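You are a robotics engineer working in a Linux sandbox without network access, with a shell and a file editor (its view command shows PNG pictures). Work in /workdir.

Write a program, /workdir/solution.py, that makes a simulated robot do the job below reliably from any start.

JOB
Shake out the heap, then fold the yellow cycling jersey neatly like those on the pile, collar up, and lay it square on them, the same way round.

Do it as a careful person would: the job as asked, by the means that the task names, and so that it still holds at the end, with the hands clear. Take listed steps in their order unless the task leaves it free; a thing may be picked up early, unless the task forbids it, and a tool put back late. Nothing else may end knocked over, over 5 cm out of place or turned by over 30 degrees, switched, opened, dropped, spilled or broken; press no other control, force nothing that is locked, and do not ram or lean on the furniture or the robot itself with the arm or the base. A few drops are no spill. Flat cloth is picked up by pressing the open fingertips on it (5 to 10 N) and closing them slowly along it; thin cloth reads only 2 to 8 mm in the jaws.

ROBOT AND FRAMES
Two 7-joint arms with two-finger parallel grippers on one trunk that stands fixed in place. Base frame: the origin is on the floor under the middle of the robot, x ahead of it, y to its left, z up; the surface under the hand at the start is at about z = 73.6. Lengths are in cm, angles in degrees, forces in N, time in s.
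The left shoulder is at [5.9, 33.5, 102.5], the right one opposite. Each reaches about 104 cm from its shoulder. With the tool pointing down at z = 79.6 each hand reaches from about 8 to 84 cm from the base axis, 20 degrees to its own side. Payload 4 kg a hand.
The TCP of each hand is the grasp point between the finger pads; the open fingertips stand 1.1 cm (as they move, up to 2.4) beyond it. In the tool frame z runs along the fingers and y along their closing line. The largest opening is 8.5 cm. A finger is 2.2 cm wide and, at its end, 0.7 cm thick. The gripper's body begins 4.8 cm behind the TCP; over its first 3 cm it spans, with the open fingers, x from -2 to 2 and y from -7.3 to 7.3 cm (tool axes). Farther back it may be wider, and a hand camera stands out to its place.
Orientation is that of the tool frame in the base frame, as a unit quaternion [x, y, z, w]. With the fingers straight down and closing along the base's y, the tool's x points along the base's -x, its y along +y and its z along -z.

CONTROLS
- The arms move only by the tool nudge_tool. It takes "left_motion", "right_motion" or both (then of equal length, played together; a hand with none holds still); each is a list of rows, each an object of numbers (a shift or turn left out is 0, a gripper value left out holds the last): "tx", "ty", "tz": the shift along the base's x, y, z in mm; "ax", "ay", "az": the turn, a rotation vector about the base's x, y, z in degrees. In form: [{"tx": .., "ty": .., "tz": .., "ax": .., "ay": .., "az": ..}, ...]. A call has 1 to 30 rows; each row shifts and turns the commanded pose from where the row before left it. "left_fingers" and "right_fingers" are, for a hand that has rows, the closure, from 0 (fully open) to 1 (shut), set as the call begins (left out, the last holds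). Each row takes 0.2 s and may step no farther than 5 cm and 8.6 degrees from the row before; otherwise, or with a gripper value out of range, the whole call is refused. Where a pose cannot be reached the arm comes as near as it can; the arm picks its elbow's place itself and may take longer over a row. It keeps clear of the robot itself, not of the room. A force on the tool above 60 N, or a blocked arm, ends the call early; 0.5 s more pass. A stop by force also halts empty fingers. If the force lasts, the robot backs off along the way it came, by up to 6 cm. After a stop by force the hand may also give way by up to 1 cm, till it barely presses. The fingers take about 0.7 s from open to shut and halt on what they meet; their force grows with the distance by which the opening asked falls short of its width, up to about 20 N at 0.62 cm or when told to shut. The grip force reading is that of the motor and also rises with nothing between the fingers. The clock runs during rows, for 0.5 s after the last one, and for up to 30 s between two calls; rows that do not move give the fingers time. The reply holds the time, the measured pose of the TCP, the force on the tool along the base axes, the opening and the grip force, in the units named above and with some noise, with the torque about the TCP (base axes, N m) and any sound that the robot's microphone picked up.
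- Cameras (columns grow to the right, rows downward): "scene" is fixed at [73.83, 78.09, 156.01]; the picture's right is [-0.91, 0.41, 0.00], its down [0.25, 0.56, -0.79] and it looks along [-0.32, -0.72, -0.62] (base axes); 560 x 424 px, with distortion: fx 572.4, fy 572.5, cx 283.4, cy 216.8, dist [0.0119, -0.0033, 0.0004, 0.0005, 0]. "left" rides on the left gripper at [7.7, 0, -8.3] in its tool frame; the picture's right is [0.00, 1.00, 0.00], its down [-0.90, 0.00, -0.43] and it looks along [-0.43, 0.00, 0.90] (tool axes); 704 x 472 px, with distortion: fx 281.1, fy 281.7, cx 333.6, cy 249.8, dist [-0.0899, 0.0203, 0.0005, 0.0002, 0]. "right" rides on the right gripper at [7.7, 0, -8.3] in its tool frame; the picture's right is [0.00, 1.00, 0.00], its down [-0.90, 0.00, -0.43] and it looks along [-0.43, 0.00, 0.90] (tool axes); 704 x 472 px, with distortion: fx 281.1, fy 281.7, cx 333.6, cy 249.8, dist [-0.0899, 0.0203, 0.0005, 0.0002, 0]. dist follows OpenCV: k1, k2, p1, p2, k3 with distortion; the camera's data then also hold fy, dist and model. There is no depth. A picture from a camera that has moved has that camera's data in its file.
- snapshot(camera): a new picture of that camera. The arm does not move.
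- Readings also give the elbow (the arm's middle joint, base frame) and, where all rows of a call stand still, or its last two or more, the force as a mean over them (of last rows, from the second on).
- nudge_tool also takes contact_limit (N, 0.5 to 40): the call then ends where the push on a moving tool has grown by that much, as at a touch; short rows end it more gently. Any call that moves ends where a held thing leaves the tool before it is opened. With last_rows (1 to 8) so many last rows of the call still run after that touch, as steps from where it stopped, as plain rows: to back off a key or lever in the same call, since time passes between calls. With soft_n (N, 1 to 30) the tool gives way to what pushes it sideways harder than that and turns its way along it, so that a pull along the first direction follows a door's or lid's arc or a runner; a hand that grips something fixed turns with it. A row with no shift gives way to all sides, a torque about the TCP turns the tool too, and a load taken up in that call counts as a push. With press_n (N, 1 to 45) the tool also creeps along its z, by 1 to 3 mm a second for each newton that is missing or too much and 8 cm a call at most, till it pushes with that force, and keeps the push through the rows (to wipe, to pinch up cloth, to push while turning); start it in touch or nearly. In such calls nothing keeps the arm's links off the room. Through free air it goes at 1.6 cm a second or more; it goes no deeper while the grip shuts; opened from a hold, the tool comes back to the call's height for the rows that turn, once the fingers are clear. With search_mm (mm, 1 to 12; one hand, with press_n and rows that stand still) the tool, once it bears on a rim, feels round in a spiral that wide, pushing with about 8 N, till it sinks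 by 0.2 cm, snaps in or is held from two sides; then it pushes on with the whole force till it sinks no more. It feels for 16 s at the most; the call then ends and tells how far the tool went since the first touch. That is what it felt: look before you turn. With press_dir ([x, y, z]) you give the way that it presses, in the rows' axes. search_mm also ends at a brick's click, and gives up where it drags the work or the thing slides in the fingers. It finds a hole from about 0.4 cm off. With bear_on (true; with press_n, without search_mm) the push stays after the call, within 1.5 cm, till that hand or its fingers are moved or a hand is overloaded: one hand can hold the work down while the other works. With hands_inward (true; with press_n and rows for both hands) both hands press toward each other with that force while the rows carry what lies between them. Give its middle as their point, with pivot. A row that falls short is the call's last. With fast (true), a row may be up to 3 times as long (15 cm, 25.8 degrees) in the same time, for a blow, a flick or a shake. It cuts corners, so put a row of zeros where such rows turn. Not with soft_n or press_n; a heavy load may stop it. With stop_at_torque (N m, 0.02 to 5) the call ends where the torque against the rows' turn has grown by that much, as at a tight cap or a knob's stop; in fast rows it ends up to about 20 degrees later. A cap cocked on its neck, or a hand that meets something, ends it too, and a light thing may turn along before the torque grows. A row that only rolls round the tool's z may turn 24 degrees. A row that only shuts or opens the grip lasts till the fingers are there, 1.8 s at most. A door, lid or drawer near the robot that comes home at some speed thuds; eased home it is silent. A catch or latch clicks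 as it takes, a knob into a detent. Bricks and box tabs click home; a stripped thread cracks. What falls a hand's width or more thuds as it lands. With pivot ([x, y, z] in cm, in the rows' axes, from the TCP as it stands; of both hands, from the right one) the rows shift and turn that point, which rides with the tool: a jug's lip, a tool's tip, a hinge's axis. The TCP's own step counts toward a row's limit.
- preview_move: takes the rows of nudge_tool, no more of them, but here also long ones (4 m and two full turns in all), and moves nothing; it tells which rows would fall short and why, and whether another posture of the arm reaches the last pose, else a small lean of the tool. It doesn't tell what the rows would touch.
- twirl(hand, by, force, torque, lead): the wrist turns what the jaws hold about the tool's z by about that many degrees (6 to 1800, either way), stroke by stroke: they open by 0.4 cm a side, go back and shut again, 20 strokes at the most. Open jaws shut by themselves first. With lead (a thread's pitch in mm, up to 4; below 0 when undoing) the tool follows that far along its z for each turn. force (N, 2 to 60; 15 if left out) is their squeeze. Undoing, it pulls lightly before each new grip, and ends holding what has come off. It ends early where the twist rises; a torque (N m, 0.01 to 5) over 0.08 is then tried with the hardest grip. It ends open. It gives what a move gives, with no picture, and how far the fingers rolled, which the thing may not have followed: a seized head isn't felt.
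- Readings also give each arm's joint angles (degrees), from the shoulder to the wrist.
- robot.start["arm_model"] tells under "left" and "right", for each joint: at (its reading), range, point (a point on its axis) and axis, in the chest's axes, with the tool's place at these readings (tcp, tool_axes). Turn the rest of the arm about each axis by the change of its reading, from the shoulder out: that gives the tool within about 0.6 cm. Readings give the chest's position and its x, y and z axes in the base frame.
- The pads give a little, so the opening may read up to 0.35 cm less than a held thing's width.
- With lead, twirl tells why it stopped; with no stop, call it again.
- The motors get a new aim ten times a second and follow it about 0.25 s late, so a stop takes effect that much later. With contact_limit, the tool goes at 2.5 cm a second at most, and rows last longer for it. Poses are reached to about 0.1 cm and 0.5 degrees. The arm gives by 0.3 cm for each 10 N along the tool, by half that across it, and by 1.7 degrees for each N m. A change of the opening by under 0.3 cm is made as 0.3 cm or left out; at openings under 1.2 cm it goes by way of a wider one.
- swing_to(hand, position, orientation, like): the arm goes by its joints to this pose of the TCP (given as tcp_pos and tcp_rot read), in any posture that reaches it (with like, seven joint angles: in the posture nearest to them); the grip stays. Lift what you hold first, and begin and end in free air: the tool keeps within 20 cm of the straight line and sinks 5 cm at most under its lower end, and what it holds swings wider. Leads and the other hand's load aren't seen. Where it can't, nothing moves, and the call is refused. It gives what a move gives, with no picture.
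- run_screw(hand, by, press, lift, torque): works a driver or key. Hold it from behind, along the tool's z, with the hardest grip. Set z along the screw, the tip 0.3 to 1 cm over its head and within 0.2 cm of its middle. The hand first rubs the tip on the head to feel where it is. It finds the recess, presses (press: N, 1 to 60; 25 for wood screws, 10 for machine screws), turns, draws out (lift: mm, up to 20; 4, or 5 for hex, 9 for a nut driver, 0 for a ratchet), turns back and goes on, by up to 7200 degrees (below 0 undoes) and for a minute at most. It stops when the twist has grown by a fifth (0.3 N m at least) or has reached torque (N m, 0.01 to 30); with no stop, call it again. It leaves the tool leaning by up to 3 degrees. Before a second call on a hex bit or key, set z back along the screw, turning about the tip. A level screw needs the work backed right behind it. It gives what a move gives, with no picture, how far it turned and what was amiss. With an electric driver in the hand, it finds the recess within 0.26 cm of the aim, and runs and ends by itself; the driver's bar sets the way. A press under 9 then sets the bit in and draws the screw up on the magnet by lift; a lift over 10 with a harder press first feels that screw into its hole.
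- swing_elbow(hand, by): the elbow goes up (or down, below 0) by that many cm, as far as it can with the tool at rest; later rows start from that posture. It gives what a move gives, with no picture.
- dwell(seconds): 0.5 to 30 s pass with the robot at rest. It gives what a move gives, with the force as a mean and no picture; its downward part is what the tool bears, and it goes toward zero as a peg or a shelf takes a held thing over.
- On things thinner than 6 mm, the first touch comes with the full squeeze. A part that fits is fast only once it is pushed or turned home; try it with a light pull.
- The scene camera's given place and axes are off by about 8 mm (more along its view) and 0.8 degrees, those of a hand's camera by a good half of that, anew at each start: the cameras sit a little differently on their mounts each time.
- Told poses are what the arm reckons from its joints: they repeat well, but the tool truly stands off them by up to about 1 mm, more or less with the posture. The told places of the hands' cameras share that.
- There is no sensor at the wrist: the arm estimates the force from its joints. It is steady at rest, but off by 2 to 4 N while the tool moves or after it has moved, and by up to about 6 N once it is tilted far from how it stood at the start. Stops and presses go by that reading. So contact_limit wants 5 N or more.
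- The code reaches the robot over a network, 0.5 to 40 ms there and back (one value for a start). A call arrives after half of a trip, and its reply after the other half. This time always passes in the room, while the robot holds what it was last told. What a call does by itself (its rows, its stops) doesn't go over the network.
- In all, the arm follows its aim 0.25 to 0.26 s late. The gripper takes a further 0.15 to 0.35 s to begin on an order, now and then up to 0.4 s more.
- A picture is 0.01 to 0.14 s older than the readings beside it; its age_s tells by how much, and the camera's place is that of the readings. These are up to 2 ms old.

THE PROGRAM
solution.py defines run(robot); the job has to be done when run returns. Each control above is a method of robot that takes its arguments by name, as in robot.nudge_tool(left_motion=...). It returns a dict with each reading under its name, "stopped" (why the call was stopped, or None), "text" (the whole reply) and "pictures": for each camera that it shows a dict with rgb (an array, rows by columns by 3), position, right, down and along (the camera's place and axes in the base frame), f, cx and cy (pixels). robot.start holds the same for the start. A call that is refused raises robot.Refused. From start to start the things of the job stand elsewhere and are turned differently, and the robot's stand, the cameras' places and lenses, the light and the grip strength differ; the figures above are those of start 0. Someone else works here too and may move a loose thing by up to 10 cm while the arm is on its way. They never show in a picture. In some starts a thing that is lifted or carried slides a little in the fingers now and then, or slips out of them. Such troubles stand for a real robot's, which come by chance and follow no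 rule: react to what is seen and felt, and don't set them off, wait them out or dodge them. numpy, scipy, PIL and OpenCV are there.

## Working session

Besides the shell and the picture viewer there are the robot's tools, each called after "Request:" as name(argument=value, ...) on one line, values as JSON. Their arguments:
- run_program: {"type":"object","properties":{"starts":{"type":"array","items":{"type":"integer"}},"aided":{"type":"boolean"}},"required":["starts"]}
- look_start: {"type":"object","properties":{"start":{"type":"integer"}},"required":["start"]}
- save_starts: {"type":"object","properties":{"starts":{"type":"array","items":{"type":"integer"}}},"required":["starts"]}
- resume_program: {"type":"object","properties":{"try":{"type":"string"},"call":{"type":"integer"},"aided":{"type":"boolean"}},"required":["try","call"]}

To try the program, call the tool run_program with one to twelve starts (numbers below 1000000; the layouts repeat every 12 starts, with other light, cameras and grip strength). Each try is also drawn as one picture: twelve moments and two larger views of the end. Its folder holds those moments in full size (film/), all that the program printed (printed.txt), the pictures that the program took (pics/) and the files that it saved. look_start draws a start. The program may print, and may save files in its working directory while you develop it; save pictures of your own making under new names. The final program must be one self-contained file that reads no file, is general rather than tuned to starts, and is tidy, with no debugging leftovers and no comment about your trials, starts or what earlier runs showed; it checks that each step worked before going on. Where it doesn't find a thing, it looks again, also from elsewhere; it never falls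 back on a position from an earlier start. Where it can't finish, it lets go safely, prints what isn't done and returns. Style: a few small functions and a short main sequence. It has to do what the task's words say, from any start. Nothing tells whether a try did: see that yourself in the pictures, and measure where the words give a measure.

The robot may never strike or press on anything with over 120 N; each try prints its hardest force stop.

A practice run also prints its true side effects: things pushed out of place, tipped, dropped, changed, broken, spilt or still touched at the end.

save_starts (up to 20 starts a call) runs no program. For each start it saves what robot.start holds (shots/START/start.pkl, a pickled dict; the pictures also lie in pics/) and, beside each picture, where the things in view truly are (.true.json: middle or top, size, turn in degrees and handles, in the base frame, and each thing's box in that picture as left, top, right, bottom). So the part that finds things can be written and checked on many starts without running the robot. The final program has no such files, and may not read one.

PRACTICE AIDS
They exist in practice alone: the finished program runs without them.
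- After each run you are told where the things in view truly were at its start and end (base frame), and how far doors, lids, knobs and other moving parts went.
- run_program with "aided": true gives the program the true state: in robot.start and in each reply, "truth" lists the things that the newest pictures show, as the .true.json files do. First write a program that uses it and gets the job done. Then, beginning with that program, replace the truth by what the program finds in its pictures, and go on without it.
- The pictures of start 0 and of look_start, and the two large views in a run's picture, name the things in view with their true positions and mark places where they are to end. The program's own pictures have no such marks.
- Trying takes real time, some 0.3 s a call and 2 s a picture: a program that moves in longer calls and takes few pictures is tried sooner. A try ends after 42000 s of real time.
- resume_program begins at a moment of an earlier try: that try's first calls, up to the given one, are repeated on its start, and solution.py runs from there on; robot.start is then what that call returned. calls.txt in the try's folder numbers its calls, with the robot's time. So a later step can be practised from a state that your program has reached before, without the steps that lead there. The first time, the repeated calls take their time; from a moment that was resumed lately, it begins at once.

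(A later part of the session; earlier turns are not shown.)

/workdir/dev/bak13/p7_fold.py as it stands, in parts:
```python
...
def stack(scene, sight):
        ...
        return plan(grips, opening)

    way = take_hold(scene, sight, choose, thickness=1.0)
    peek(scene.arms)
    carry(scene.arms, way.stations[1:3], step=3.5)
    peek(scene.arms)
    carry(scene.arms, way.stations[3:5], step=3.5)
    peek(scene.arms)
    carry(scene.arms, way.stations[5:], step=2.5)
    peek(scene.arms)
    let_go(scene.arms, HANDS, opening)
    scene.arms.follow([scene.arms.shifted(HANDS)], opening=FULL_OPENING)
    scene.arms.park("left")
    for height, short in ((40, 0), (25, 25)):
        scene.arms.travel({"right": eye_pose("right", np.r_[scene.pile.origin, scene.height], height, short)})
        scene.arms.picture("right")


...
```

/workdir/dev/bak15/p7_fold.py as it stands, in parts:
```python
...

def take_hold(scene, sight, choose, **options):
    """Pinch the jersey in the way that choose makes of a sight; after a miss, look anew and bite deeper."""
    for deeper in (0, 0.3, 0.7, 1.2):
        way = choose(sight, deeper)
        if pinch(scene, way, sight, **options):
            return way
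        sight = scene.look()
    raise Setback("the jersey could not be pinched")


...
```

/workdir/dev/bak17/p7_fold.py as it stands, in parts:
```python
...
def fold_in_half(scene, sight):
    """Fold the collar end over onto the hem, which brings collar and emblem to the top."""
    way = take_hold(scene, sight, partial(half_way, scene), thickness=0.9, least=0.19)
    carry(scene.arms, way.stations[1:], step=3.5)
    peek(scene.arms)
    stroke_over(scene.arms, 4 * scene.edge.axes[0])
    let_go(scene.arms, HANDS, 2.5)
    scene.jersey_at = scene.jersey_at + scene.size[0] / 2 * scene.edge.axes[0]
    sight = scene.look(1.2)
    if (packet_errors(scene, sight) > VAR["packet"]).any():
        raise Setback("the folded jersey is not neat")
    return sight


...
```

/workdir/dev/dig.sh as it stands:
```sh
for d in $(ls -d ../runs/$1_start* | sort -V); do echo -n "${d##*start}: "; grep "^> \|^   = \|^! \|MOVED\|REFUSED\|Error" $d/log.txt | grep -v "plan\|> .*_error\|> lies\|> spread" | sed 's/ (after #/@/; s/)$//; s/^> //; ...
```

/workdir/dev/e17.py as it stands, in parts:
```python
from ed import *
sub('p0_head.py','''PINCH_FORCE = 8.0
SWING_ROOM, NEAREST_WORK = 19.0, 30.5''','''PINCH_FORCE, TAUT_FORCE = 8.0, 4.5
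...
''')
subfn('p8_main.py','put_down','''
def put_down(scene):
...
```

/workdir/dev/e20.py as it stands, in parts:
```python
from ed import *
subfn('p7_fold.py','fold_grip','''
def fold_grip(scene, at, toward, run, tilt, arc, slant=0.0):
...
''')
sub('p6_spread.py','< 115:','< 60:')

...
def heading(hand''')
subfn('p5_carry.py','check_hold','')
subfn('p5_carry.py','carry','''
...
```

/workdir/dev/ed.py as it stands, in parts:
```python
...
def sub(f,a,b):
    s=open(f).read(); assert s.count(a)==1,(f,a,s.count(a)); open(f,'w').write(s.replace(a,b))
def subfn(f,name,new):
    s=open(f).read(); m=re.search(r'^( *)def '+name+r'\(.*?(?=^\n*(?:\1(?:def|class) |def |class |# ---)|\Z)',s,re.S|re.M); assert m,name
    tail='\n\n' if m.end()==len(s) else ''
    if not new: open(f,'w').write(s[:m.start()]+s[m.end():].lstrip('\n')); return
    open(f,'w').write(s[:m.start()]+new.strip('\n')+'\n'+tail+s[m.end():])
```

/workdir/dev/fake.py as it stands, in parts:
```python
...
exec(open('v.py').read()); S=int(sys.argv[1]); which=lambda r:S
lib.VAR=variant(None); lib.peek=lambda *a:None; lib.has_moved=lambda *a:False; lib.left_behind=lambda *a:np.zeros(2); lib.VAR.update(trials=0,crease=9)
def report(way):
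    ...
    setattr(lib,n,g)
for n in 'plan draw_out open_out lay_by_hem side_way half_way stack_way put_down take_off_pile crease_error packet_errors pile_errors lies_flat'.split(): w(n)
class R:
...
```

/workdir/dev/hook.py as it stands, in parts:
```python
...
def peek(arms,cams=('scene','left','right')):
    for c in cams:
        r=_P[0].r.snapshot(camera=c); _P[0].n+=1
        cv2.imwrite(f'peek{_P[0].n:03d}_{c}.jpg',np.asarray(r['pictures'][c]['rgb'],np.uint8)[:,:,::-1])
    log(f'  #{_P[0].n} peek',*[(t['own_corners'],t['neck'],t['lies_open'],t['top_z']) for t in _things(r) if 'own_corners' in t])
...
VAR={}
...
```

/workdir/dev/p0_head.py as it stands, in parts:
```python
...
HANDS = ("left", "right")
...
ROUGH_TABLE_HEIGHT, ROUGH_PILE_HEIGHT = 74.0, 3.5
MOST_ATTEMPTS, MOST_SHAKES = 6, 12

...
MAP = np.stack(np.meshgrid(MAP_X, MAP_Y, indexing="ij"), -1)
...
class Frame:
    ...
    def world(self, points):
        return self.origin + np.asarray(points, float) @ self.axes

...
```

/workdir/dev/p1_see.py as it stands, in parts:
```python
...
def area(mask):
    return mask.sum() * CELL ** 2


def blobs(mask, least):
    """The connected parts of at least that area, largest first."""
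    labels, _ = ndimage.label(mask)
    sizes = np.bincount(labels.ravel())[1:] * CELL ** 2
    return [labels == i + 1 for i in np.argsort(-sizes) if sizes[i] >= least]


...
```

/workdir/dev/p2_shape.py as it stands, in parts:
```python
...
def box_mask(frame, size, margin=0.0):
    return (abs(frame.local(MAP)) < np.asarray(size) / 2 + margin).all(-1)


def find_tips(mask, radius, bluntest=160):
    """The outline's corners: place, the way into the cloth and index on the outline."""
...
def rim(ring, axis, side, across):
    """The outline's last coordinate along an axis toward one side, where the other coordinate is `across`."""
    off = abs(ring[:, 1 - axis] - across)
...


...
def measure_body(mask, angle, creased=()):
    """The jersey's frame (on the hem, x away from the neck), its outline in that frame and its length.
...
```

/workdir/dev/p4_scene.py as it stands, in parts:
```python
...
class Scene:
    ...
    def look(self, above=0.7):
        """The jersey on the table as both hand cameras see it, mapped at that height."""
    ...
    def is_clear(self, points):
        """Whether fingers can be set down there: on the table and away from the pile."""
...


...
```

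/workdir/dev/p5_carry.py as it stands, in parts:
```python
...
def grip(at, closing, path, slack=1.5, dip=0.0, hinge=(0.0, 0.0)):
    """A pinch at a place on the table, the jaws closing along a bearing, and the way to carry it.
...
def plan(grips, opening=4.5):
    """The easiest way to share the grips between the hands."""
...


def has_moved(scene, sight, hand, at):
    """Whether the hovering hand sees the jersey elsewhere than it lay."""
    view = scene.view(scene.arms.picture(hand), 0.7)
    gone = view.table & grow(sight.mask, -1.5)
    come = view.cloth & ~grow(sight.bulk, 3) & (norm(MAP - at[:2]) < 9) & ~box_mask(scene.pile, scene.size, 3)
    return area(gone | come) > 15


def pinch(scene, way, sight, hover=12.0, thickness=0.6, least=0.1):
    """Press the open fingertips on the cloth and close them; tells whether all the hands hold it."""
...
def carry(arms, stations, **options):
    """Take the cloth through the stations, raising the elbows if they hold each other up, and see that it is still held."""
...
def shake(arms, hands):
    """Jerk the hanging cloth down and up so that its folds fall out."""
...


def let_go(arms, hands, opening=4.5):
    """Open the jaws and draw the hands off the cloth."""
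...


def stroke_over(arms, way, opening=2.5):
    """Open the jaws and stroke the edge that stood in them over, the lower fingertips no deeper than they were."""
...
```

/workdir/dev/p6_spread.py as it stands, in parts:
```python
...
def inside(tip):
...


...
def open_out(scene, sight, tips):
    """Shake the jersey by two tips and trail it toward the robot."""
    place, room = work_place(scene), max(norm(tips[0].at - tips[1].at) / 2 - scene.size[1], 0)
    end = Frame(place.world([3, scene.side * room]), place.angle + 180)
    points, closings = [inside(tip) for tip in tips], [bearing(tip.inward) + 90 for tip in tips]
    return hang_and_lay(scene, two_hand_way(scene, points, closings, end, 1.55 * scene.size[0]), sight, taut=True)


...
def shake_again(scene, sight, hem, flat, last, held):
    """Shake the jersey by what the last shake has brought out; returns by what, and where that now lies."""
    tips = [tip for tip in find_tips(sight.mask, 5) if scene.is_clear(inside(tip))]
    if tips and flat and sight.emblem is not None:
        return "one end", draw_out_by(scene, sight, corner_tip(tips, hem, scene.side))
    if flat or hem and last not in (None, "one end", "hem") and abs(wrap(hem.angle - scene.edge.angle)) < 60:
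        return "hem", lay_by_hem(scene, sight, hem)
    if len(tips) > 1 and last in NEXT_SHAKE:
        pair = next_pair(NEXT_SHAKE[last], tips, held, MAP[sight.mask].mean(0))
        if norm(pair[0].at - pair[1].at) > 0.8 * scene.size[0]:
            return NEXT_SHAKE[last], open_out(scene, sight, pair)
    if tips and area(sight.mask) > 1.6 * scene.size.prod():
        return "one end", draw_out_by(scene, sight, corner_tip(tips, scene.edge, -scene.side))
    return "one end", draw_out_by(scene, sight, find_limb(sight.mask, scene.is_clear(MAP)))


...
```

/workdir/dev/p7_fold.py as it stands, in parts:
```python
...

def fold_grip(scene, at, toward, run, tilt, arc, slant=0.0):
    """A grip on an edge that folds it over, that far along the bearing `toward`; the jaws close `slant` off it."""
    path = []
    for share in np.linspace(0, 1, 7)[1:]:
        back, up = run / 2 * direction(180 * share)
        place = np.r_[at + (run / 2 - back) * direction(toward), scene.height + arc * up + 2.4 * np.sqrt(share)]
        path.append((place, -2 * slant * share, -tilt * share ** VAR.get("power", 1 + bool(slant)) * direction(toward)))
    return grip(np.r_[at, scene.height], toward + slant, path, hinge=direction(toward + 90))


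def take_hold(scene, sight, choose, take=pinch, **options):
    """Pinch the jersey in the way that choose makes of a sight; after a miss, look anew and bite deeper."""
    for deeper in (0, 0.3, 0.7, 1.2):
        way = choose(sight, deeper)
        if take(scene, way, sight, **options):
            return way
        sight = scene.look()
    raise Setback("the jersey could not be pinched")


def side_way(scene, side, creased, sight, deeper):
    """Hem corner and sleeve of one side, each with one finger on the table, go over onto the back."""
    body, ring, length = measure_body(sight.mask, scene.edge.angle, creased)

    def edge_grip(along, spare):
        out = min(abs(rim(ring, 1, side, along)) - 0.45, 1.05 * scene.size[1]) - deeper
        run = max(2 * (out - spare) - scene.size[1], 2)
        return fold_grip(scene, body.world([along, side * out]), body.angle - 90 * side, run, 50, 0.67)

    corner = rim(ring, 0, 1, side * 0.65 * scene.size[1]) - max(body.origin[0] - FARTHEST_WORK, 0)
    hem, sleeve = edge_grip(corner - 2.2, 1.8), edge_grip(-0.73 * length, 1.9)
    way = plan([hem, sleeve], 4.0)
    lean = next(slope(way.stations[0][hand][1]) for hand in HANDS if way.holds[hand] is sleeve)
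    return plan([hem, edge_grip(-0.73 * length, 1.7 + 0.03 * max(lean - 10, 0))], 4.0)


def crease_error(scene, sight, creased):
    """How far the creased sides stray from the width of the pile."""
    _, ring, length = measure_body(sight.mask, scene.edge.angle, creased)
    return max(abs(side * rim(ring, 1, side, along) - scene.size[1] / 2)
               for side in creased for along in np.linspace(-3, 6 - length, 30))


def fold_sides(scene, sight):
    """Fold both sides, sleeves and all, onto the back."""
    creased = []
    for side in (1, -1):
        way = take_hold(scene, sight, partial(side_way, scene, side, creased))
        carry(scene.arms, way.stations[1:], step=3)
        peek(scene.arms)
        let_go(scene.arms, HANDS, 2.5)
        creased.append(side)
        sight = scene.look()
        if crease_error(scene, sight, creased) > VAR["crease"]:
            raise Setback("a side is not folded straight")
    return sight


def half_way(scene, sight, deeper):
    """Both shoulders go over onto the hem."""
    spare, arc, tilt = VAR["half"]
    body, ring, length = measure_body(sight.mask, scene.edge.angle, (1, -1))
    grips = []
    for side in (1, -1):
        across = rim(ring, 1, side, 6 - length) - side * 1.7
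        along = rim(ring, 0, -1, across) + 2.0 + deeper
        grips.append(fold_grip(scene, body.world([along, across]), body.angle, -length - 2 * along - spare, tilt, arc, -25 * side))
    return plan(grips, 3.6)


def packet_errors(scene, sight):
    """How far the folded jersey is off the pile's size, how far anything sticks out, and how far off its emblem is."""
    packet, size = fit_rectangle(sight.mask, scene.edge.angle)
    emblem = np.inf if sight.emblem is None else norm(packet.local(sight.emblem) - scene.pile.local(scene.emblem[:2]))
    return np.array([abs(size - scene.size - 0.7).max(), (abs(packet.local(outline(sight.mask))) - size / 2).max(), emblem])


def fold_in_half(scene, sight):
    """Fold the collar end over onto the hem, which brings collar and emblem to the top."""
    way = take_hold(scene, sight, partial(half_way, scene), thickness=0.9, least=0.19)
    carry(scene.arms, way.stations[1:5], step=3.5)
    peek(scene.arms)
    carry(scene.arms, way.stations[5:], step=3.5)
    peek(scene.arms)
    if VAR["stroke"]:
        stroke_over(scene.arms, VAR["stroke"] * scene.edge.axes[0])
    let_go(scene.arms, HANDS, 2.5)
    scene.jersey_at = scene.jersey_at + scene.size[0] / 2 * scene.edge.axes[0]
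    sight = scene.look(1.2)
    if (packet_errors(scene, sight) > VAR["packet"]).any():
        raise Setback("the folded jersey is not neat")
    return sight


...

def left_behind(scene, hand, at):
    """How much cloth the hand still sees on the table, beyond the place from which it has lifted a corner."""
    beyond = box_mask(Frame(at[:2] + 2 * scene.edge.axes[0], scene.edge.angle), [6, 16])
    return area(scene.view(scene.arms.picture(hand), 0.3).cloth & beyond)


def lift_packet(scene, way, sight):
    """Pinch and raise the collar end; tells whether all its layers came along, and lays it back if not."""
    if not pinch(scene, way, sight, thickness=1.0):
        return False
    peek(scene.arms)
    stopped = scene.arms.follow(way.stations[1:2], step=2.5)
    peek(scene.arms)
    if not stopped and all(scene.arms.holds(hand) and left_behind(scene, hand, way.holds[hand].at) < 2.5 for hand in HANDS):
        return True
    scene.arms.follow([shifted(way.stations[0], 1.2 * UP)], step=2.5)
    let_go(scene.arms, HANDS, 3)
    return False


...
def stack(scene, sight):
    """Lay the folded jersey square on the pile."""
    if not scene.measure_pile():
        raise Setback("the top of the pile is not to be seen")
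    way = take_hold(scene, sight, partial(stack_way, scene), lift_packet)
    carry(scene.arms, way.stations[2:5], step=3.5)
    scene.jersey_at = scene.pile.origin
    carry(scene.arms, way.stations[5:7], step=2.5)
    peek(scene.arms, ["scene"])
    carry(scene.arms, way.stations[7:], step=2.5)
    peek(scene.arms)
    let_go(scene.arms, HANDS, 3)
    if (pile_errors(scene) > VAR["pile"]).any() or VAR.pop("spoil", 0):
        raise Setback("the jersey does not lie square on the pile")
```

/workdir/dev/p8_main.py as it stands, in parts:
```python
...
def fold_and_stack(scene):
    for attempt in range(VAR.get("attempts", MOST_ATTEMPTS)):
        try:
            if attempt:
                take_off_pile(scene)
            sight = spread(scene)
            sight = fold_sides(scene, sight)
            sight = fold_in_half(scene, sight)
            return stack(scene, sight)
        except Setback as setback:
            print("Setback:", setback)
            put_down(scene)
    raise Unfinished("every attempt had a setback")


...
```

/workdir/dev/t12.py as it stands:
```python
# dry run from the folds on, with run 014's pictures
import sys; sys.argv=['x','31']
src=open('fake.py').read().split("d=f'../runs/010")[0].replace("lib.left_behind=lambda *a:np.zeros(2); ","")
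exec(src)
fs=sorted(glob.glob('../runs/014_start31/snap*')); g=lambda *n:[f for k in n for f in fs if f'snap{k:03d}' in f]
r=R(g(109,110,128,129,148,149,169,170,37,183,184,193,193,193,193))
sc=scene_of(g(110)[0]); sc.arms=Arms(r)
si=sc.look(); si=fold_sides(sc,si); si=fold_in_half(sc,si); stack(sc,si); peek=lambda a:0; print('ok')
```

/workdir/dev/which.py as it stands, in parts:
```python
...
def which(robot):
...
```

View /workdir/tmp/a.png

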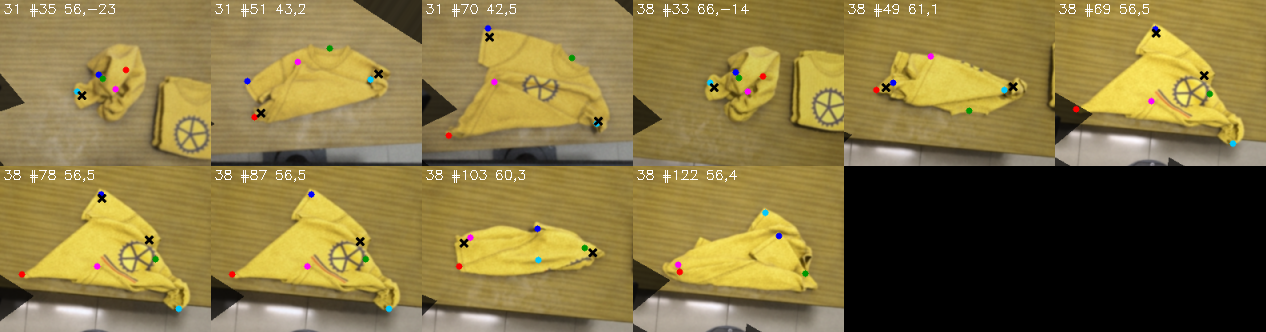

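```bash
cd /workdir/dev; cat > e21.py <<'EOF'
from ed import *
subfn('p7_fold.py','left_behind','')
subfn('p7_fold.py','lift_packet','')
sub('p7_fold.py','def take_hold(scene, sight, choose, take=pinch, **options):','def take_hold(scene, sight, choose, **options):')
sub('p7_fold.py','if take(scene, way, sight, **options):','if pinch(scene, way, sight, **options):')
sub('p7_fold.py','''partial(stack_way, scene), lift_packet)
''','''partial(stack_way, scene), thickness=1.0, least=0.35)
    carry(scene.arms, way.stations[1:2], step=2.5)
    peek(scene.arms, HANDS)
''')
sub('p7_fold.py','+ 11.5)','+ 12.3)')
sub('p7_fold.py','def fold_grip(scene, at, toward, run, tilt, arc, slant=0.0):','def fold_grip(scene, at, toward, run, tilt, arc, slant=0.0, dip=0.0):')
sub('p7_fold.py','toward + slant, path, hinge','toward + slant, path, dip=dip, hinge')
sub('p7_fold.py','spare, arc, tilt = VAR["half"]','spare, arc, tilt, dip = VAR["half"]')
sub('p7_fold.py','arc, -25 * side))','arc, -25 * side, dip))')
sub('p7_fold.py','''creased)

    def edge_grip''','''creased)
    width = scene.size[1] + FOLD_EASE
    width += sum(width / 2 - abs(rim(ring, 1, other, -length / 2)) for other in creased)

    def edge_grip''')
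sub('p7_fold.py','max(2 * (out - spare) - scene.size[1], 2)','max(2 * (out - spare) - width, 2)')
sub('p7_fold.py','along) - scene.size[1] / 2)\n','along) - (scene.size[1] + FOLD_EASE) / 2)\n')
sub('p7_fold.py','size - scene.size - 0.7','size - scene.size - FOLD_EASE - 0.4')
sub('p0_head.py','MOST_ATTEMPTS,','FOLD_EASE = 0.8\nMOST_ATTEMPTS,')
sub('p7_fold.py','def side_way(','''def shoulder_way(scene, sight, deeper):
    """Both shoulders are raised till the sleeves hang free, and are laid back."""
    body, ring, _ = measure_body(sight.mask, scene.edge.angle)
    grips = []
    for side in (1, -1):
        across = side * VAR["free"][0] * scene.size[1]
        along = rim(ring, 0, -1, across) + 1.6 + deeper
        path = [(np.r_[body.world([along + on, across]), scene.height + up], 0, 0)
                for on, up in ((7, 12), (21, 24), (8, 13), (2.5, 6), (1, 1.8))]
        grips.append(grip(np.r_[body.world([along, across]), scene.height], body.angle - 25 * side, path))
    return plan(grips, 3.6)


def free_sleeves(scene, sight):
    """Let the sleeves fall out from under the body."""
    way = take_hold(scene, sight, partial(shoulder_way, scene))
    carry(scene.arms, way.stations[1:3], step=3.5)
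    if VAR["free"][1]:
        shake(scene.arms, HANDS)
    peek(scene.arms, ["scene"])
    carry(scene.arms, way.stations[3:], step=3.5)
    if VAR["free"][2]:
        stroke_over(scene.arms, -4 * scene.edge.axes[0])
    let_go(scene.arms, HANDS, 2.5)
    return scene.look()


def side_way(''')
sub('p8_main.py','''            sight = fold_sides(''','''            if VAR["free"]:
                sight = free_sleeves(scene, sight)
            sight = fold_sides(''')
sub('p7_fold.py','''step=3)
        peek(scene.arms)
''','''step=3)
''')
sub('p7_fold.py','''    carry(scene.arms, way.stations[1:5], step=3.5)
    peek(scene.arms)
    carry(scene.arms, way.stations[5:], step=3.5)
    peek(scene.arms)
''','''    carry(scene.arms, way.stations[1:], step=3.5)
    peek(scene.arms, HANDS)
''')
sub('p7_fold.py','''    carry(scene.arms, way.stations[5:7], step=2.5)
    peek(scene.arms, ["scene"])
    carry(scene.arms, way.stations[7:], step=2.5)
''','''    carry(scene.arms, way.stations[5:], step=2.5)
''')
sub('p6_spread.py','''    tips = [tip for tip in find_tips(sight.mask, 5) if scene.is_clear(inside(tip))]
''','''    tips = [tip for part in blobs(sight.mask & scene.is_clear(MAP), 50) for tip in find_tips(part, 5)]
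''')
sub('p6_spread.py','place.world([3, scene.side * room])','place.world([5, scene.side * room])')
sub('p5_carry.py',''' < 9) & ~box_mask(scene.pile, scene.size, 3)
    return area(gone | come) > 15''',''' < 9)
    return area((gone | come) & scene.is_clear(MAP)) > 15''')
sub('hook.py',"'plan draw_out","'free_sleeves plan draw_out")
EOF
python3 e21.py; cat > v.py <<'EOF'
def variant(robot):
    i=which(robot)%12
    free={0:(0.62,1,1),1:(0.62,0,0),3:(0.68,1,0),4:(0.62,0,1),6:(0.68,0,1),8:(0.62,1,0),10:(0.55,1,1),11:(0.55,0,0)}.get(i)
    return dict(attempts=1,shakes=6,crease=3.2,packet=[3,2.4,4],pile=[2.2,2.8],half=(2.0,0.35,30,0 if free else 6),stroke=5,free=free,
      stack=(6,0.7,5,7),
      lay=[((1.1,1.3),(1.1,1.05),(0.85,0.8),(0.58,0.52),(0.3,0.25),(0.12,0.1),(0,0.06)),
           ((1.15,1.3),(1.15,1.1),(0.85,0.85),(0.5,0.6),(0.2,0.3),(0,0.06))][i%2])
EOF
sed -i 's/ lib.left_behind=lambda \*a:np.zeros(2);//' fake.py; python3 t12.py 2>&1 | tail -4; sed 's/si=sc.look(); si=fold_sides/lib.VAR["free"]=(.62,1,1); free_sleeves(sc,sc.look()); sys.exit(); si=fold_sides/' t12.py > t12b.py; python3 t12b.py; timeout 300 python3 fake.py 14 2>&1 | tail -3; ./build.sh which.py v.py
```

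```text
stack_way
  cost 18 {'left': [64.2, 11.0], 'right': [65.9, -6.0]} gap [19, 19, 20, 20, 16, 15, 15, 21, 24, 30]
      l [64, 11, 77] z=[1, -7] yaw=6 d=61 | r [66, -6, 77] z=[-1, 7] yaw=6 d=65 |
      l [52, -40, 82] z=[5, -42] yaw=-5 d=67 | r [49, -60, 82] z=[6, 33] yaw=-10 d=60 |
  cost 33 {'left': [27.6, 11.3], 'right': [28.6, -13.9]} gap [15, 16, 16, 16, 16, 16]
      l [28, 11, 77] z=[2, 5] yaw=-109 d=33 | r [29, -14, 77] z=[0, 0] yaw=121 d=31 |
      l [29, 12, 79] z=[0, 0] yaw=-109 d=32 | r [30, -14, 79] z=[-6, 0] yaw=121 d=34 |
Setback: the folded jersey is not neat
put_down
Not done: the jersey does not lie neatly folded on the pile; every attempt had a setback
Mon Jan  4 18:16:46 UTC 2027
```

Request:
run_program(starts=[0,1,2,3,4,5,6,7,8,9,10,11], aided=true)

```text
start 0: the program ran to its end; ended at 480 s after 206 calls; force stops 0; side effects: none; picture: runs/020_start0/film.png
truly, at the start (base frame, cm): yellow cycling jersey middle [53.4, 10.8, 77.1], its own corners (two of the hem, then the upper outer ends) [[54.0, 4.4, 73.7], [50.9, 10.6, 73.7], [57.4, 20.7, 73.7], [57.8, 12.1, 73.7]], the middle of its top edge [55.9, 11.8, 81.2], 17% lying open; folded yellow jersey middle [50.5, -21.5, 76.7], turned -86.0 degrees; folded yellow jersey middle [51.4, -20.9, 74.6], turned -89.0 degrees
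truly, at the end (base frame, cm): yellow cycling jersey middle [50.0, -21.8, 79.1], its own corners (two of the hem, then the upper outer ends) [[62.4, -14.5, 79.5], [62.0, -26.0, 79.1], [48.5, -28.3, 78.6], [50.0, -13.5, 79.5]], the middle of its top edge [60.3, -21.5, 79.1], 28% lying open
The jersey is folded and lies on the pile.

start 1: the program ran to its end; ended at 509 s after 223 calls; force stops 0; side effects: none; picture: runs/020_start1/film.png
truly, at the start (base frame, cm): yellow cycling jersey middle [60.5, 2.0, 77.5], its own corners (two of the hem, then the upper outer ends) [[65.4, -2.2, 74.2], [58.9, 0.1, 74.2], [56.5, 11.9, 74.2], [62.8, 5.9, 74.1]], the middle of its top edge [61.7, 4.4, 81.6], 17% lying open; folded yellow jersey middle [49.8, -29.1, 77.1], turned -90.0 degrees; folded yellow jersey middle [50.7, -29.0, 75.0], turned -92.0 degrees
truly, at the end (base frame, cm): yellow cycling jersey middle [48.7, -28.7, 79.4], its own corners (two of the hem, then the upper outer ends) [[61.9, -22.8, 79.4], [59.9, -34.6, 79.4], [46.9, -34.1, 78.6], [45.6, -20.6, 79.0]], the middle of its top edge [59.4, -27.4, 78.8], 31% lying open
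Setback: the jersey does not lie square on the pile
Not done: the jersey does not lie neatly folded on the pile; every attempt had a setback

start 2: the program ran to its end; ended at 442 s after 191 calls; force stops 0; side effects: none; picture: runs/020_start2/film.png
truly, at the start (base frame, cm): yellow cycling jersey middle [65.1, -15.5, 77.4], its own corners (two of the hem, then the upper outer ends) [[67.7, -21.4, 74.1], [62.8, -16.5, 74.1], [65.7, -4.9, 74.1], [68.8, -12.9, 74.0]], the middle of its top edge [67.2, -13.8, 81.6], 17% lying open; folded yellow jersey middle [62.6, -40.8, 77.1], turned -95.0 degrees; folded yellow jersey middle [63.5, -40.5, 75.0], turned -98.0 degrees
truly, at the end (base frame, cm): yellow cycling jersey middle [61.5, -40.8, 79.6], its own corners (two of the hem, then the upper outer ends) [[74.4, -31.5, 80.9], [68.7, -52.7, 80.0], [59.4, -45.1, 78.7], [61.8, -30.3, 78.6]], the middle of its top edge [71.5, -40.6, 79.5], 29% lying open
Setback: the jersey does not lie square on the pile
Not done: the jersey does not lie neatly folded on the pile; every attempt had a setback

start 3: the program ran to its end; ended at 505 s after 214 calls; force stops 0; side effects: none; picture: runs/020_start3/film.png
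truly, at the start (base frame, cm): yellow cycling jersey middle [62.7, 18.5, 77.7], its own corners (two of the hem, then the upper outer ends) [[66.5, 13.2, 74.4], [60.7, 17.1, 74.4], [61.2, 29.0, 74.4], [65.9, 21.8, 74.3]], the middle of its top edge [64.4, 20.6, 81.8], 17% lying open; folded yellow jersey middle [48.0, -8.3, 77.3], turned -94.0 degrees; folded yellow jersey middle [48.9, -8.3, 75.2], turned -96.0 degrees
truly, at the end (base frame, cm): yellow cycling jersey middle [47.2, -9.1, 79.9], its own corners (two of the hem, then the upper outer ends) [[59.9, -4.9, 80.0], [57.0, -13.4, 79.4], [46.6, -16.9, 79.2], [44.1, -0.2, 79.3]], the middle of its top edge [57.0, -9.5, 79.2], 28% lying open
Setback: the jersey does not lie square on the pile
Not done: the jersey does not lie neatly folded on the pile; every attempt had a setback

start 4: the program ran to its end; ended at 488 s after 213 calls; force stops 0; side effects: none; picture: runs/020_start4/film.png
truly, at the start (base frame, cm): yellow cycling jersey middle [58.0, 5.3, 76.9], its own corners (two of the hem, then the upper outer ends) [[62.9, 1.0, 73.5], [56.4, 3.4, 73.5], [54.3, 15.2, 73.5], [60.4, 9.2, 73.4]], the middle of its top edge [59.3, 7.7, 81.0], 17% lying open; folded yellow jersey middle [54.5, -20.7, 76.5], turned -89.0 degrees; folded yellow jersey middle [55.4, -20.8, 74.4], turned -91.0 degrees
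truly, at the end (base frame, cm): yellow cycling jersey middle [53.7, -21.5, 78.8], its own corners (two of the hem, then the upper outer ends) [[65.4, -13.7, 79.2], [66.0, -25.9, 78.2], [52.1, -19.3, 78.1], [52.2, -13.5, 79.2]], the middle of its top edge [63.9, -22.2, 78.5], 28% lying open
Setback: the jersey does not lie square on the pile
Not done: the jersey does not lie neatly folded on the pile; every attempt had a setback

start 5: the program ran to its end; ended at 459 s after 194 calls; force stops 0; side effects: none; picture: runs/020_start5/film.png
truly, at the start (base frame, cm): yellow cycling jersey middle [53.8, 15.2, 78.2], its own corners (two of the hem, then the upper outer ends) [[58.3, 10.5, 74.8], [52.0, 13.5, 74.8], [50.9, 25.4, 74.8], [56.5, 18.8, 74.8]], the middle of its top edge [55.3, 17.5, 82.3], 17% lying open; folded yellow jersey middle [48.3, -15.5, 77.8], turned -98.0 degrees; folded yellow jersey middle [49.3, -15.9, 75.7], turned -100.0 degrees
truly, at the end (base frame, cm): yellow cycling jersey middle [47.4, -16.6, 80.2], its own corners (two of the hem, then the upper outer ends) [[61.0, -11.7, 80.0], [58.4, -20.4, 80.4], [44.6, -23.5, 79.7], [46.9, -6.7, 81.0]], the middle of its top edge [57.2, -18.3, 79.9], 28% lying open
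Setback: the jersey does not lie square on the pile
Not done: the jersey does not lie neatly folded on the pile; every attempt had a setback

start 6: the program ran to its end; ended at 480 s after 207 calls; force stops 0; side effects: none; picture: runs/020_start6/film.png
truly, at the start (base frame, cm): yellow cycling jersey middle [55.8, 7.5, 77.2], its own corners (two of the hem, then the upper outer ends) [[56.9, 1.1, 73.8], [53.4, 7.1, 73.8], [59.1, 17.7, 73.8], [60.1, 9.1, 73.8]], the middle of its top edge [58.3, 8.6, 81.3], 17% lying open; folded yellow jersey middle [54.1, -21.9, 76.8], turned -107.0 degrees; folded yellow jersey middle [55.0, -22.4, 74.7], turned -109.0 degrees
truly, at the end (base frame, cm): yellow cycling jersey middle [52.1, -21.7, 79.4], its own corners (two of the hem, then the upper outer ends) [[66.8, -18.6, 78.8], [60.7, -32.2, 78.6], [49.1, -25.3, 78.6], [50.8, -11.0, 78.7]], the middle of its top edge [60.8, -27.2, 79.1], 28% lying open
The jersey is folded and lies on the pile.

start 7: the program ran to its end; ended at 457 s after 198 calls; force stops 0; side effects: none; picture: runs/020_start7/film.png
truly, at the start (base frame, cm): yellow cycling jersey middle [55.6, -24.4, 78.4], its own corners (two of the hem, then the upper outer ends) [[59.9, -29.3, 75.0], [53.8, -26.1, 75.0], [53.2, -14.1, 75.0], [58.5, -20.9, 75.0]], the middle of its top edge [57.2, -22.2, 82.5], 17% lying open; folded yellow jersey middle [44.7, -49.1, 78.0], turned -99.0 degrees; folded yellow jersey middle [45.7, -49.3, 75.9], turned -102.0 degrees
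truly, at the end (base frame, cm): yellow cycling jersey middle [43.8, -48.9, 80.3], its own corners (two of the hem, then the upper outer ends) [[57.9, -43.0, 80.3], [55.2, -54.9, 79.9], [42.0, -56.2, 79.9], [40.5, -39.3, 79.9]], the middle of its top edge [53.9, -49.2, 79.6], 31% lying open
Setback: the jersey does not lie square on the pile
Not done: the jersey does not lie neatly folded on the pile; every attempt had a setback

start 8: the program ran to its end; ended at 493 s after 208 calls; force stops 0; side effects: none; picture: runs/020_start8/film.png
truly, at the start (base frame, cm): yellow cycling jersey middle [55.3, 1.6, 76.5], its own corners (two of the hem, then the upper outer ends) [[59.4, -3.4, 73.2], [53.4, 0.1, 73.2], [53.1, 12.0, 73.2], [58.2, 5.1, 73.1]], the middle of its top edge [56.8, 3.8, 80.6], 17% lying open; folded yellow jersey middle [43.0, -25.5, 76.1], turned -94.0 degrees; folded yellow jersey middle [44.0, -25.0, 74.0], turned -97.0 degrees
truly, at the end (base frame, cm): yellow cycling jersey middle [41.9, -24.8, 78.5], its own corners (two of the hem, then the upper outer ends) [[55.4, -18.8, 79.3], [53.5, -31.2, 78.5], [40.6, -31.6, 78.9], [38.4, -19.7, 78.1]], the middle of its top edge [51.9, -24.1, 78.9], 30% lying open
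Setback: the jersey does not lie square on the pile
Not done: the jersey does not lie neatly folded on the pile; every attempt had a setback

start 9: the program ran to its end; ended at 228 s after 84 calls; force stops 0; side effects: none; picture: runs/020_start9/film.png
truly, at the start (base frame, cm): yellow cycling jersey middle [54.8, -1.1, 78.4], its own corners (two of the hem, then the upper outer ends) [[57.1, -7.2, 75.1], [52.5, -2.0, 75.1], [56.0, 9.4, 75.1], [58.7, 1.3, 75.0]], the middle of its top edge [57.0, 0.4, 82.5], 17% lying open; folded yellow jersey middle [46.4, -30.0, 78.0], turned -101.0 degrees; folded yellow jersey middle [47.4, -30.4, 76.0], turned -103.0 degrees
truly, at the end (base frame, cm): yellow cycling jersey middle [49.0, 13.6, 78.3], its own corners (two of the hem, then the upper outer ends) [[56.3, 6.3, 75.5], [53.1, 9.2, 76.9], [43.8, 7.3, 83.5], [59.9, 13.0, 75.6]], the middle of its top edge [51.3, 13.6, 77.5], 16% lying open
Setback: the cloth slipped out of the jaws
Not done: the jersey does not lie neatly folded on the pile; every attempt had a setback

start 10: the program ran to its end; ended at 477 s after 212 calls; force stops 0; side effects: none; picture: runs/020_start10/film.png
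truly, at the start (base frame, cm): yellow cycling jersey middle [53.2, -7.3, 76.9], its own corners (two of the hem, then the upper outer ends) [[56.6, -12.8, 73.5], [51.1, -8.5, 73.5], [52.6, 3.3, 73.5], [56.7, -4.3, 73.5]], the middle of its top edge [55.1, -5.4, 81.0], 17% lying open; folded yellow jersey middle [42.4, -32.1, 76.5], turned -99.0 degrees; folded yellow jersey middle [43.3, -32.5, 74.4], turned -102.0 degrees
truly, at the end (base frame, cm): yellow cycling jersey middle [41.2, -32.2, 78.9], its own corners (two of the hem, then the upper outer ends) [[54.6, -28.1, 78.8], [51.8, -37.5, 78.5], [38.3, -42.0, 78.6], [39.4, -20.4, 78.5]], the middle of its top edge [51.7, -33.3, 78.1], 29% lying open
The jersey is folded and lies on the pile.

start 11: the program ran to its end; ended at 462 s after 205 calls; force stops 0; side effects: none; picture: runs/020_start11/film.png
truly, at the start (base frame, cm): yellow cycling jersey middle [54.0, -13.8, 78.5], its own corners (two of the hem, then the upper outer ends) [[56.6, -19.7, 75.1], [51.8, -14.7, 75.1], [54.8, -3.2, 75.1], [57.8, -11.2, 75.1]], the middle of its top edge [56.2, -12.1, 82.6], 17% lying open; folded yellow jersey middle [46.3, -38.0, 78.1], turned -94.0 degrees; folded yellow jersey middle [47.2, -37.7, 76.0], turned -97.0 degrees
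truly, at the end (base frame, cm): yellow cycling jersey middle [45.3, -38.8, 80.4], its own corners (two of the hem, then the upper outer ends) [[59.3, -33.2, 80.2], [57.1, -45.2, 80.1], [44.0, -47.8, 80.3], [45.0, -28.8, 80.1]], the middle of its top edge [55.4, -39.0, 79.9], 29% lying open
Setback: the jersey does not lie square on the pile
Not done: the jersey does not lie neatly folded on the pile; every attempt had a setback
```

```bash
cd /workdir/dev; mkdir -p bak20; cp p*.py v.py bak20/; bash dig.sh 020 | sed 's/draw_out@3.*lay_by_hem/..hem/'; python3 t19.py 020
```

```text
0: ..hem@88 =1.0 free_sleeves@105 side_way@125 =0.7 side_way@141 =1.1 fold_in_half@157 =[0.9 0.3 0.8] stack@178 stack_way@181 =[1.8 1.3]   #206 [4161s
1: ..hem@87 =1.0 free_sleeves@104 side_way@122 MOVED side_way@130 MOVED side_way@138 =0.5 side_way@154 =1.3 fold_in_half@171 =[0.9 0.6 0.5] stack@191 stack_way@194 =[2.5 1.1] !'the jersey does not lie square on the  put_down@217   #223 [4172s
2: ..hem@89 =1.0 side_way@108 =2.9 side_way@124 =2.5 fold_in_half@140 =[1.2 0.9 0.5] stack@160 stack_way@163 =[2.4 1. ] !'the jersey does not lie square on the  put_down@185   #191 [4192s
3: ..hem@88 =1.0 free_sleeves@108 side_way@126 =0.6 side_way@142 =0.8 fold_in_half@159 =[0.7 0.9 0.3] stack@181 stack_way@184 =[2.7 1.3] !'the jersey does not lie square on the  put_down@208   #214 [4471s
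4: ..hem@88 =1.0 free_sleeves@106 side_way@126 =1.4 side_way@143 =2.0 fold_in_half@159 =[0.8 0.6 1.2] stack@180 stack_way@183 =[2.8 3.2] !'the jersey does not lie square on the  put_down@207   #213 [4275s
5: ..hem@90 =1.0 side_way@107 =0.9 side_way@123 =1.0 fold_in_half@141 =[0.4 0.3 1.3] stack@162 stack_way@165 =[2.9 3. ] !'the jersey does not lie square on the  put_down@188   #194 [4274s
6: ..hem@89 =1.0 free_sleeves@107 side_way@126 =1.6 side_way@143 =2.3 fold_in_half@159 =[0.8 0.7 2. ] stack@179 stack_way@182 =[1.9 2.5]   #207 [4251s
7: ..hem@88 =1.0 side_way@106 =0.4 side_way@122 =0.8 fold_in_half@142 =[1.  0.7 0.1] stack@164 stack_way@167 =[2.4 0.7] !'the jersey does not lie square on the  put_down@192   #198 [4178s
8: ..hem@87 =1.0 free_sleeves@104 side_way@122 =0.5 side_way@138 =2.4 fold_in_half@156 =[1.5 0.7 0.8] stack@175 stack_way@178 =[2.4 1.3] !'the jersey does not lie square on the  put_down@202   #208 [4296s
9: draw_out@33 open_out@49 pull_taut@57 open_out@68 pull_taut@76 !'the cloth slipped out of the jaws' !'the cloth slipped out of the jaws' !'the cloth slipped out of the jaws' put_down@78   #84 [2073s
10: ..hem@89 =1.0 free_sleeves@106 side_way@128 =1.0 side_way@145 =0.8 fold_in_half@161 =[0.4 1.2 0.9] stack@183 stack_way@186 =[1.7 1.1]   #212 [4395s
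11: ..hem@87 =1.0 free_sleeves@104 side_way@122 =0.7 side_way@138 =0.6 fold_in_half@153 =[0.7 0.8 0.7] stack@174 stack_way@177 =[2.2 1.6] !'the jersey does not lie square on the  put_down@199   #205 [4048s
020_start0 (2.0, 0.35, 30, 0) [(76, 2.0), (75, 1.8), (81, 2.3), (80, 2.0)] [23.5 22.2] 3.2 neck [ 9.2 -0.9] slv [-6.1  7.8]
020_start1 (2.0, 0.35, 30, 0) [(73, 2.2), (74, 1.7), (78, 2.1), (79, 1.7)] [23.6 22.9] 3.7 neck [9.6 0.9] slv [-5.1  7.8]
020_start10 (2.0, 0.35, 30, 0) [(71, 2.0), (70, 1.9), (76, 2.0), (75, 2.3)] [23.5 21.8] 3.7 neck [9.6 0.3] slv [-10.   11.5]
020_start11 (2.0, 0.35, 30, 0) [(67, 2.1), (67, 2.0), (72, 2.3), (72, 2.2)] [23.8 21.7] 3.4 neck [ 9.1 -0.5] slv [-8.6  9.9]
020_start2 (2.0, 0.35, 30, 6) [(85, 1.5), (83, 1.8), (90, 2.0), (88, 2.3)] [23.2 22.7] 4.6 neck [8.4 0.7] slv [-4.   9.3]
020_start3 (2.0, 0.35, 30, 0) [(76, 2.0), (75, 1.3), (81, 2.4), (80, 1.7)] [23.7 22.1] 3.9 neck [ 9.1 -0.5] slv [-7.2  8.8]
020_start4 (2.0, 0.35, 30, 0) [(76, 2.0), (78, 1.3), (81, 2.1), (83, 1.9)] [23.8 22.3] 3.9 neck [ 9.2 -2. ] slv [-0.4  7.4]
020_start5 (2.0, 0.35, 30, 6) [(77, 2.1), (76, 1.5), (82, 2.2), (81, 1.6)] [23.4 21.7] 3.8 neck [ 9.  -1.5] slv [-6.6  9.7]
020_start6 (2.0, 0.35, 30, 0) [(77, 2.0), (77, 1.7), (82, 2.2), (82, 1.4)] [23.9 22.7] 4.3 neck [ 7.4 -3.2] slv [-5.8  9.2]
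020_start7 (2.0, 0.35, 30, 6) [(66, 2.2), (68, 2.0), (71, 2.2), (73, 2.2)] [23.4 23. ] 3.7 neck [9.  0.6] slv [-6.8  9.2]
020_start8 (2.0, 0.35, 30, 0) [(75, 2.1), (71, 1.7), (80, 2.1), (76, 1.8)] [23.7 23.5] 3.4 neck [8.8 1.3] slv [-6.5  5.6]
```

View /workdir/tmp/a.png

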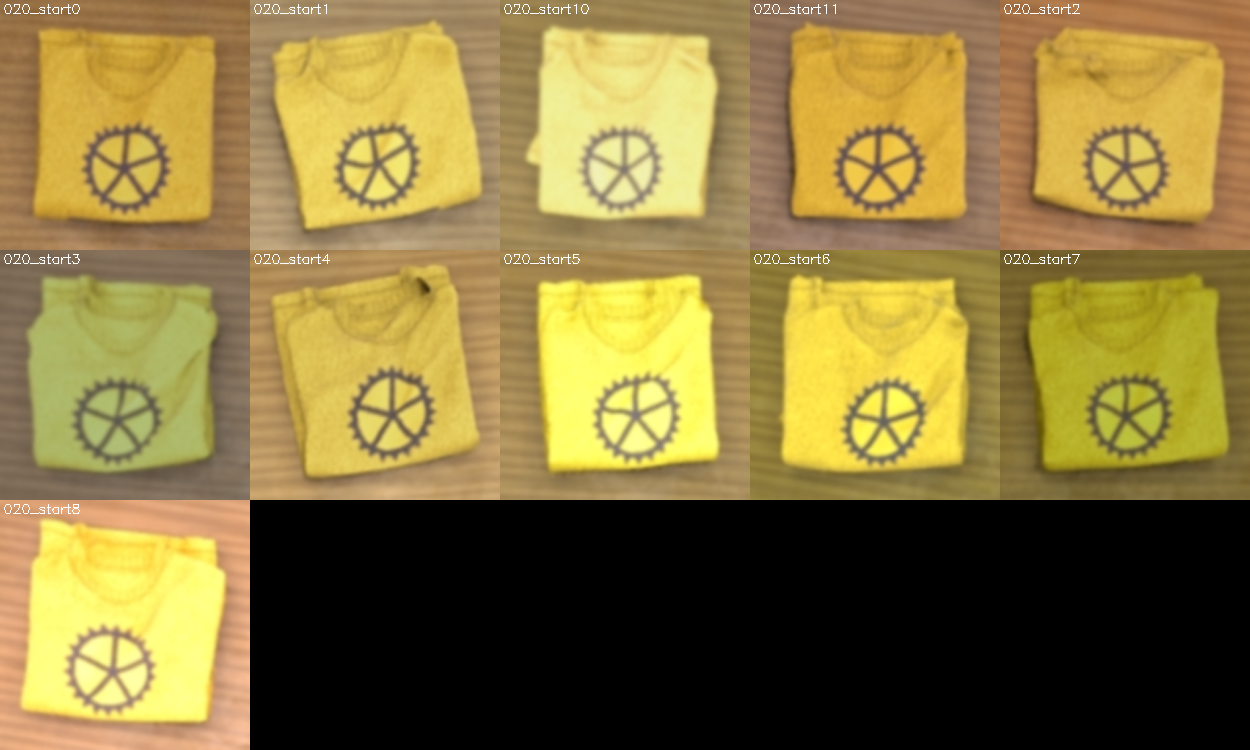

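```bash
cd /workdir/dev; cat fin.py; S=300 C=6 python3 ends.py 020 0 1 2 3 4 5 6 7 8 10 11
```

```text
from lib import *
def final(f,k=3,up=0.5):
    sc=scene_of(f); v=sc.view(lp(f),sc.emblem[2]-sc.height+up); x,y=sc.pile.origin
    m=min(blobs(v.cloth,50),key=lambda b:norm(MAP[b]-sc.pile.origin).min()); r=sc.pile.local(outline(m))
    im=show(v,m&False); im=cv2.resize(crop(im,(x-18,x+18),(y-18,y+18)),None,fx=k,fy=k,interpolation=cv2.INTER_CUBIC); o=px([x+18,y+18])
    c=sc.pile.world(np.array([[1,1],[1,-1],[-1,-1],[-1,1]])*sc.size/2); c=(np.stack([(115-c[:,1])/CELL,(115-c[:,0])/CELL],-1)-o+.5)*k
    cv2.polylines(im,[np.int32(c)],True,(0,0,255),1)
    return label(im,f"{f.split('/')[-2][:3]}/{f.split('/')[-2][9:]} x{r[:,0].min():.1f}..{r[:,0].max():.1f} y{r[:,1].min():.1f}..{r[:,1].max():.1f}")
if __name__=='__main__':
    d='../runs/'+sys.argv[1]
    ims=[final(sorted(glob.glob(d+'/snap*'))[-2]),final(sorted(glob.glob('../runs/010_start12/snap*'))[11],up=-1)]
    ims+=[cv2.imread(f)[:,60:492,::-1] for f in sorted(glob.glob(d+'/peek*scene*'))[-6:]]
    save(tile(ims,4))
_start0 corners [[-10.9, 11.0], [-10.9, -11.8], [11.5, -10.3], [11.8, 9.0]] neck [ 9.8 -0.7] top 3.9 0.28
_start1 corners [[-11.1, -11.0], [11.5, -9.3], [11.5, 10.5], [-11.3, 11.5]] neck [9.6 1.7] top 3.9 0.31
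_start2 corners [[-11.4, 10.6], [-10.8, -12.0], [10.3, -9.8], [10.3, 11.1]] neck [8.8 1. ] top 5.0 0.29
_start3 corners [[-9.5, -12.4], [9.3, -11.1], [11.6, 10.3], [-11.3, 9.6]] neck [ 9.1 -0.6] top 4.1 0.28
_start4 corners [[-10.0, -11.8], [9.8, -10.7], [10.8, 11.5], [-10.8, 9.7]] neck [ 9.4 -1.7] top 4.1 0.28
_start5 corners [[-9.9, -12.9], [10.1, -10.7], [11.4, 9.9], [-11.6, 8.8]] neck [ 9.2 -1.5] top 4.0 0.28
_start6 corners [[-11.7, -11.2], [8.0, -11.1], [10.9, 8.9], [-11.3, 11.2]] neck [ 8.  -3.1] top 4.8 0.28
_start7 corners [[-10.2, -12.2], [11.5, -10.2], [11.0, 11.7], [-11.3, 11.1]] neck [9.1 1.3] top 3.8 0.31
_start8 corners [[-11.6, 12.3], [-11.0, -11.4], [10.3, -9.6], [11.6, 10.9]] neck [8.7 1.9] top 4.0 0.3
start10 corners [[-11.4, -10.7], [11.2, -10.2], [10.6, 10.1], [-11.9, 9.8]] neck [9.4 0.3] top 4.5 0.29
start11 corners [[-10.9, 9.7], [-11.0, -12.0], [11.3, -10.4], [10.9, 10.4]] neck [ 9.1 -0.4] top 4.2 0.29
```

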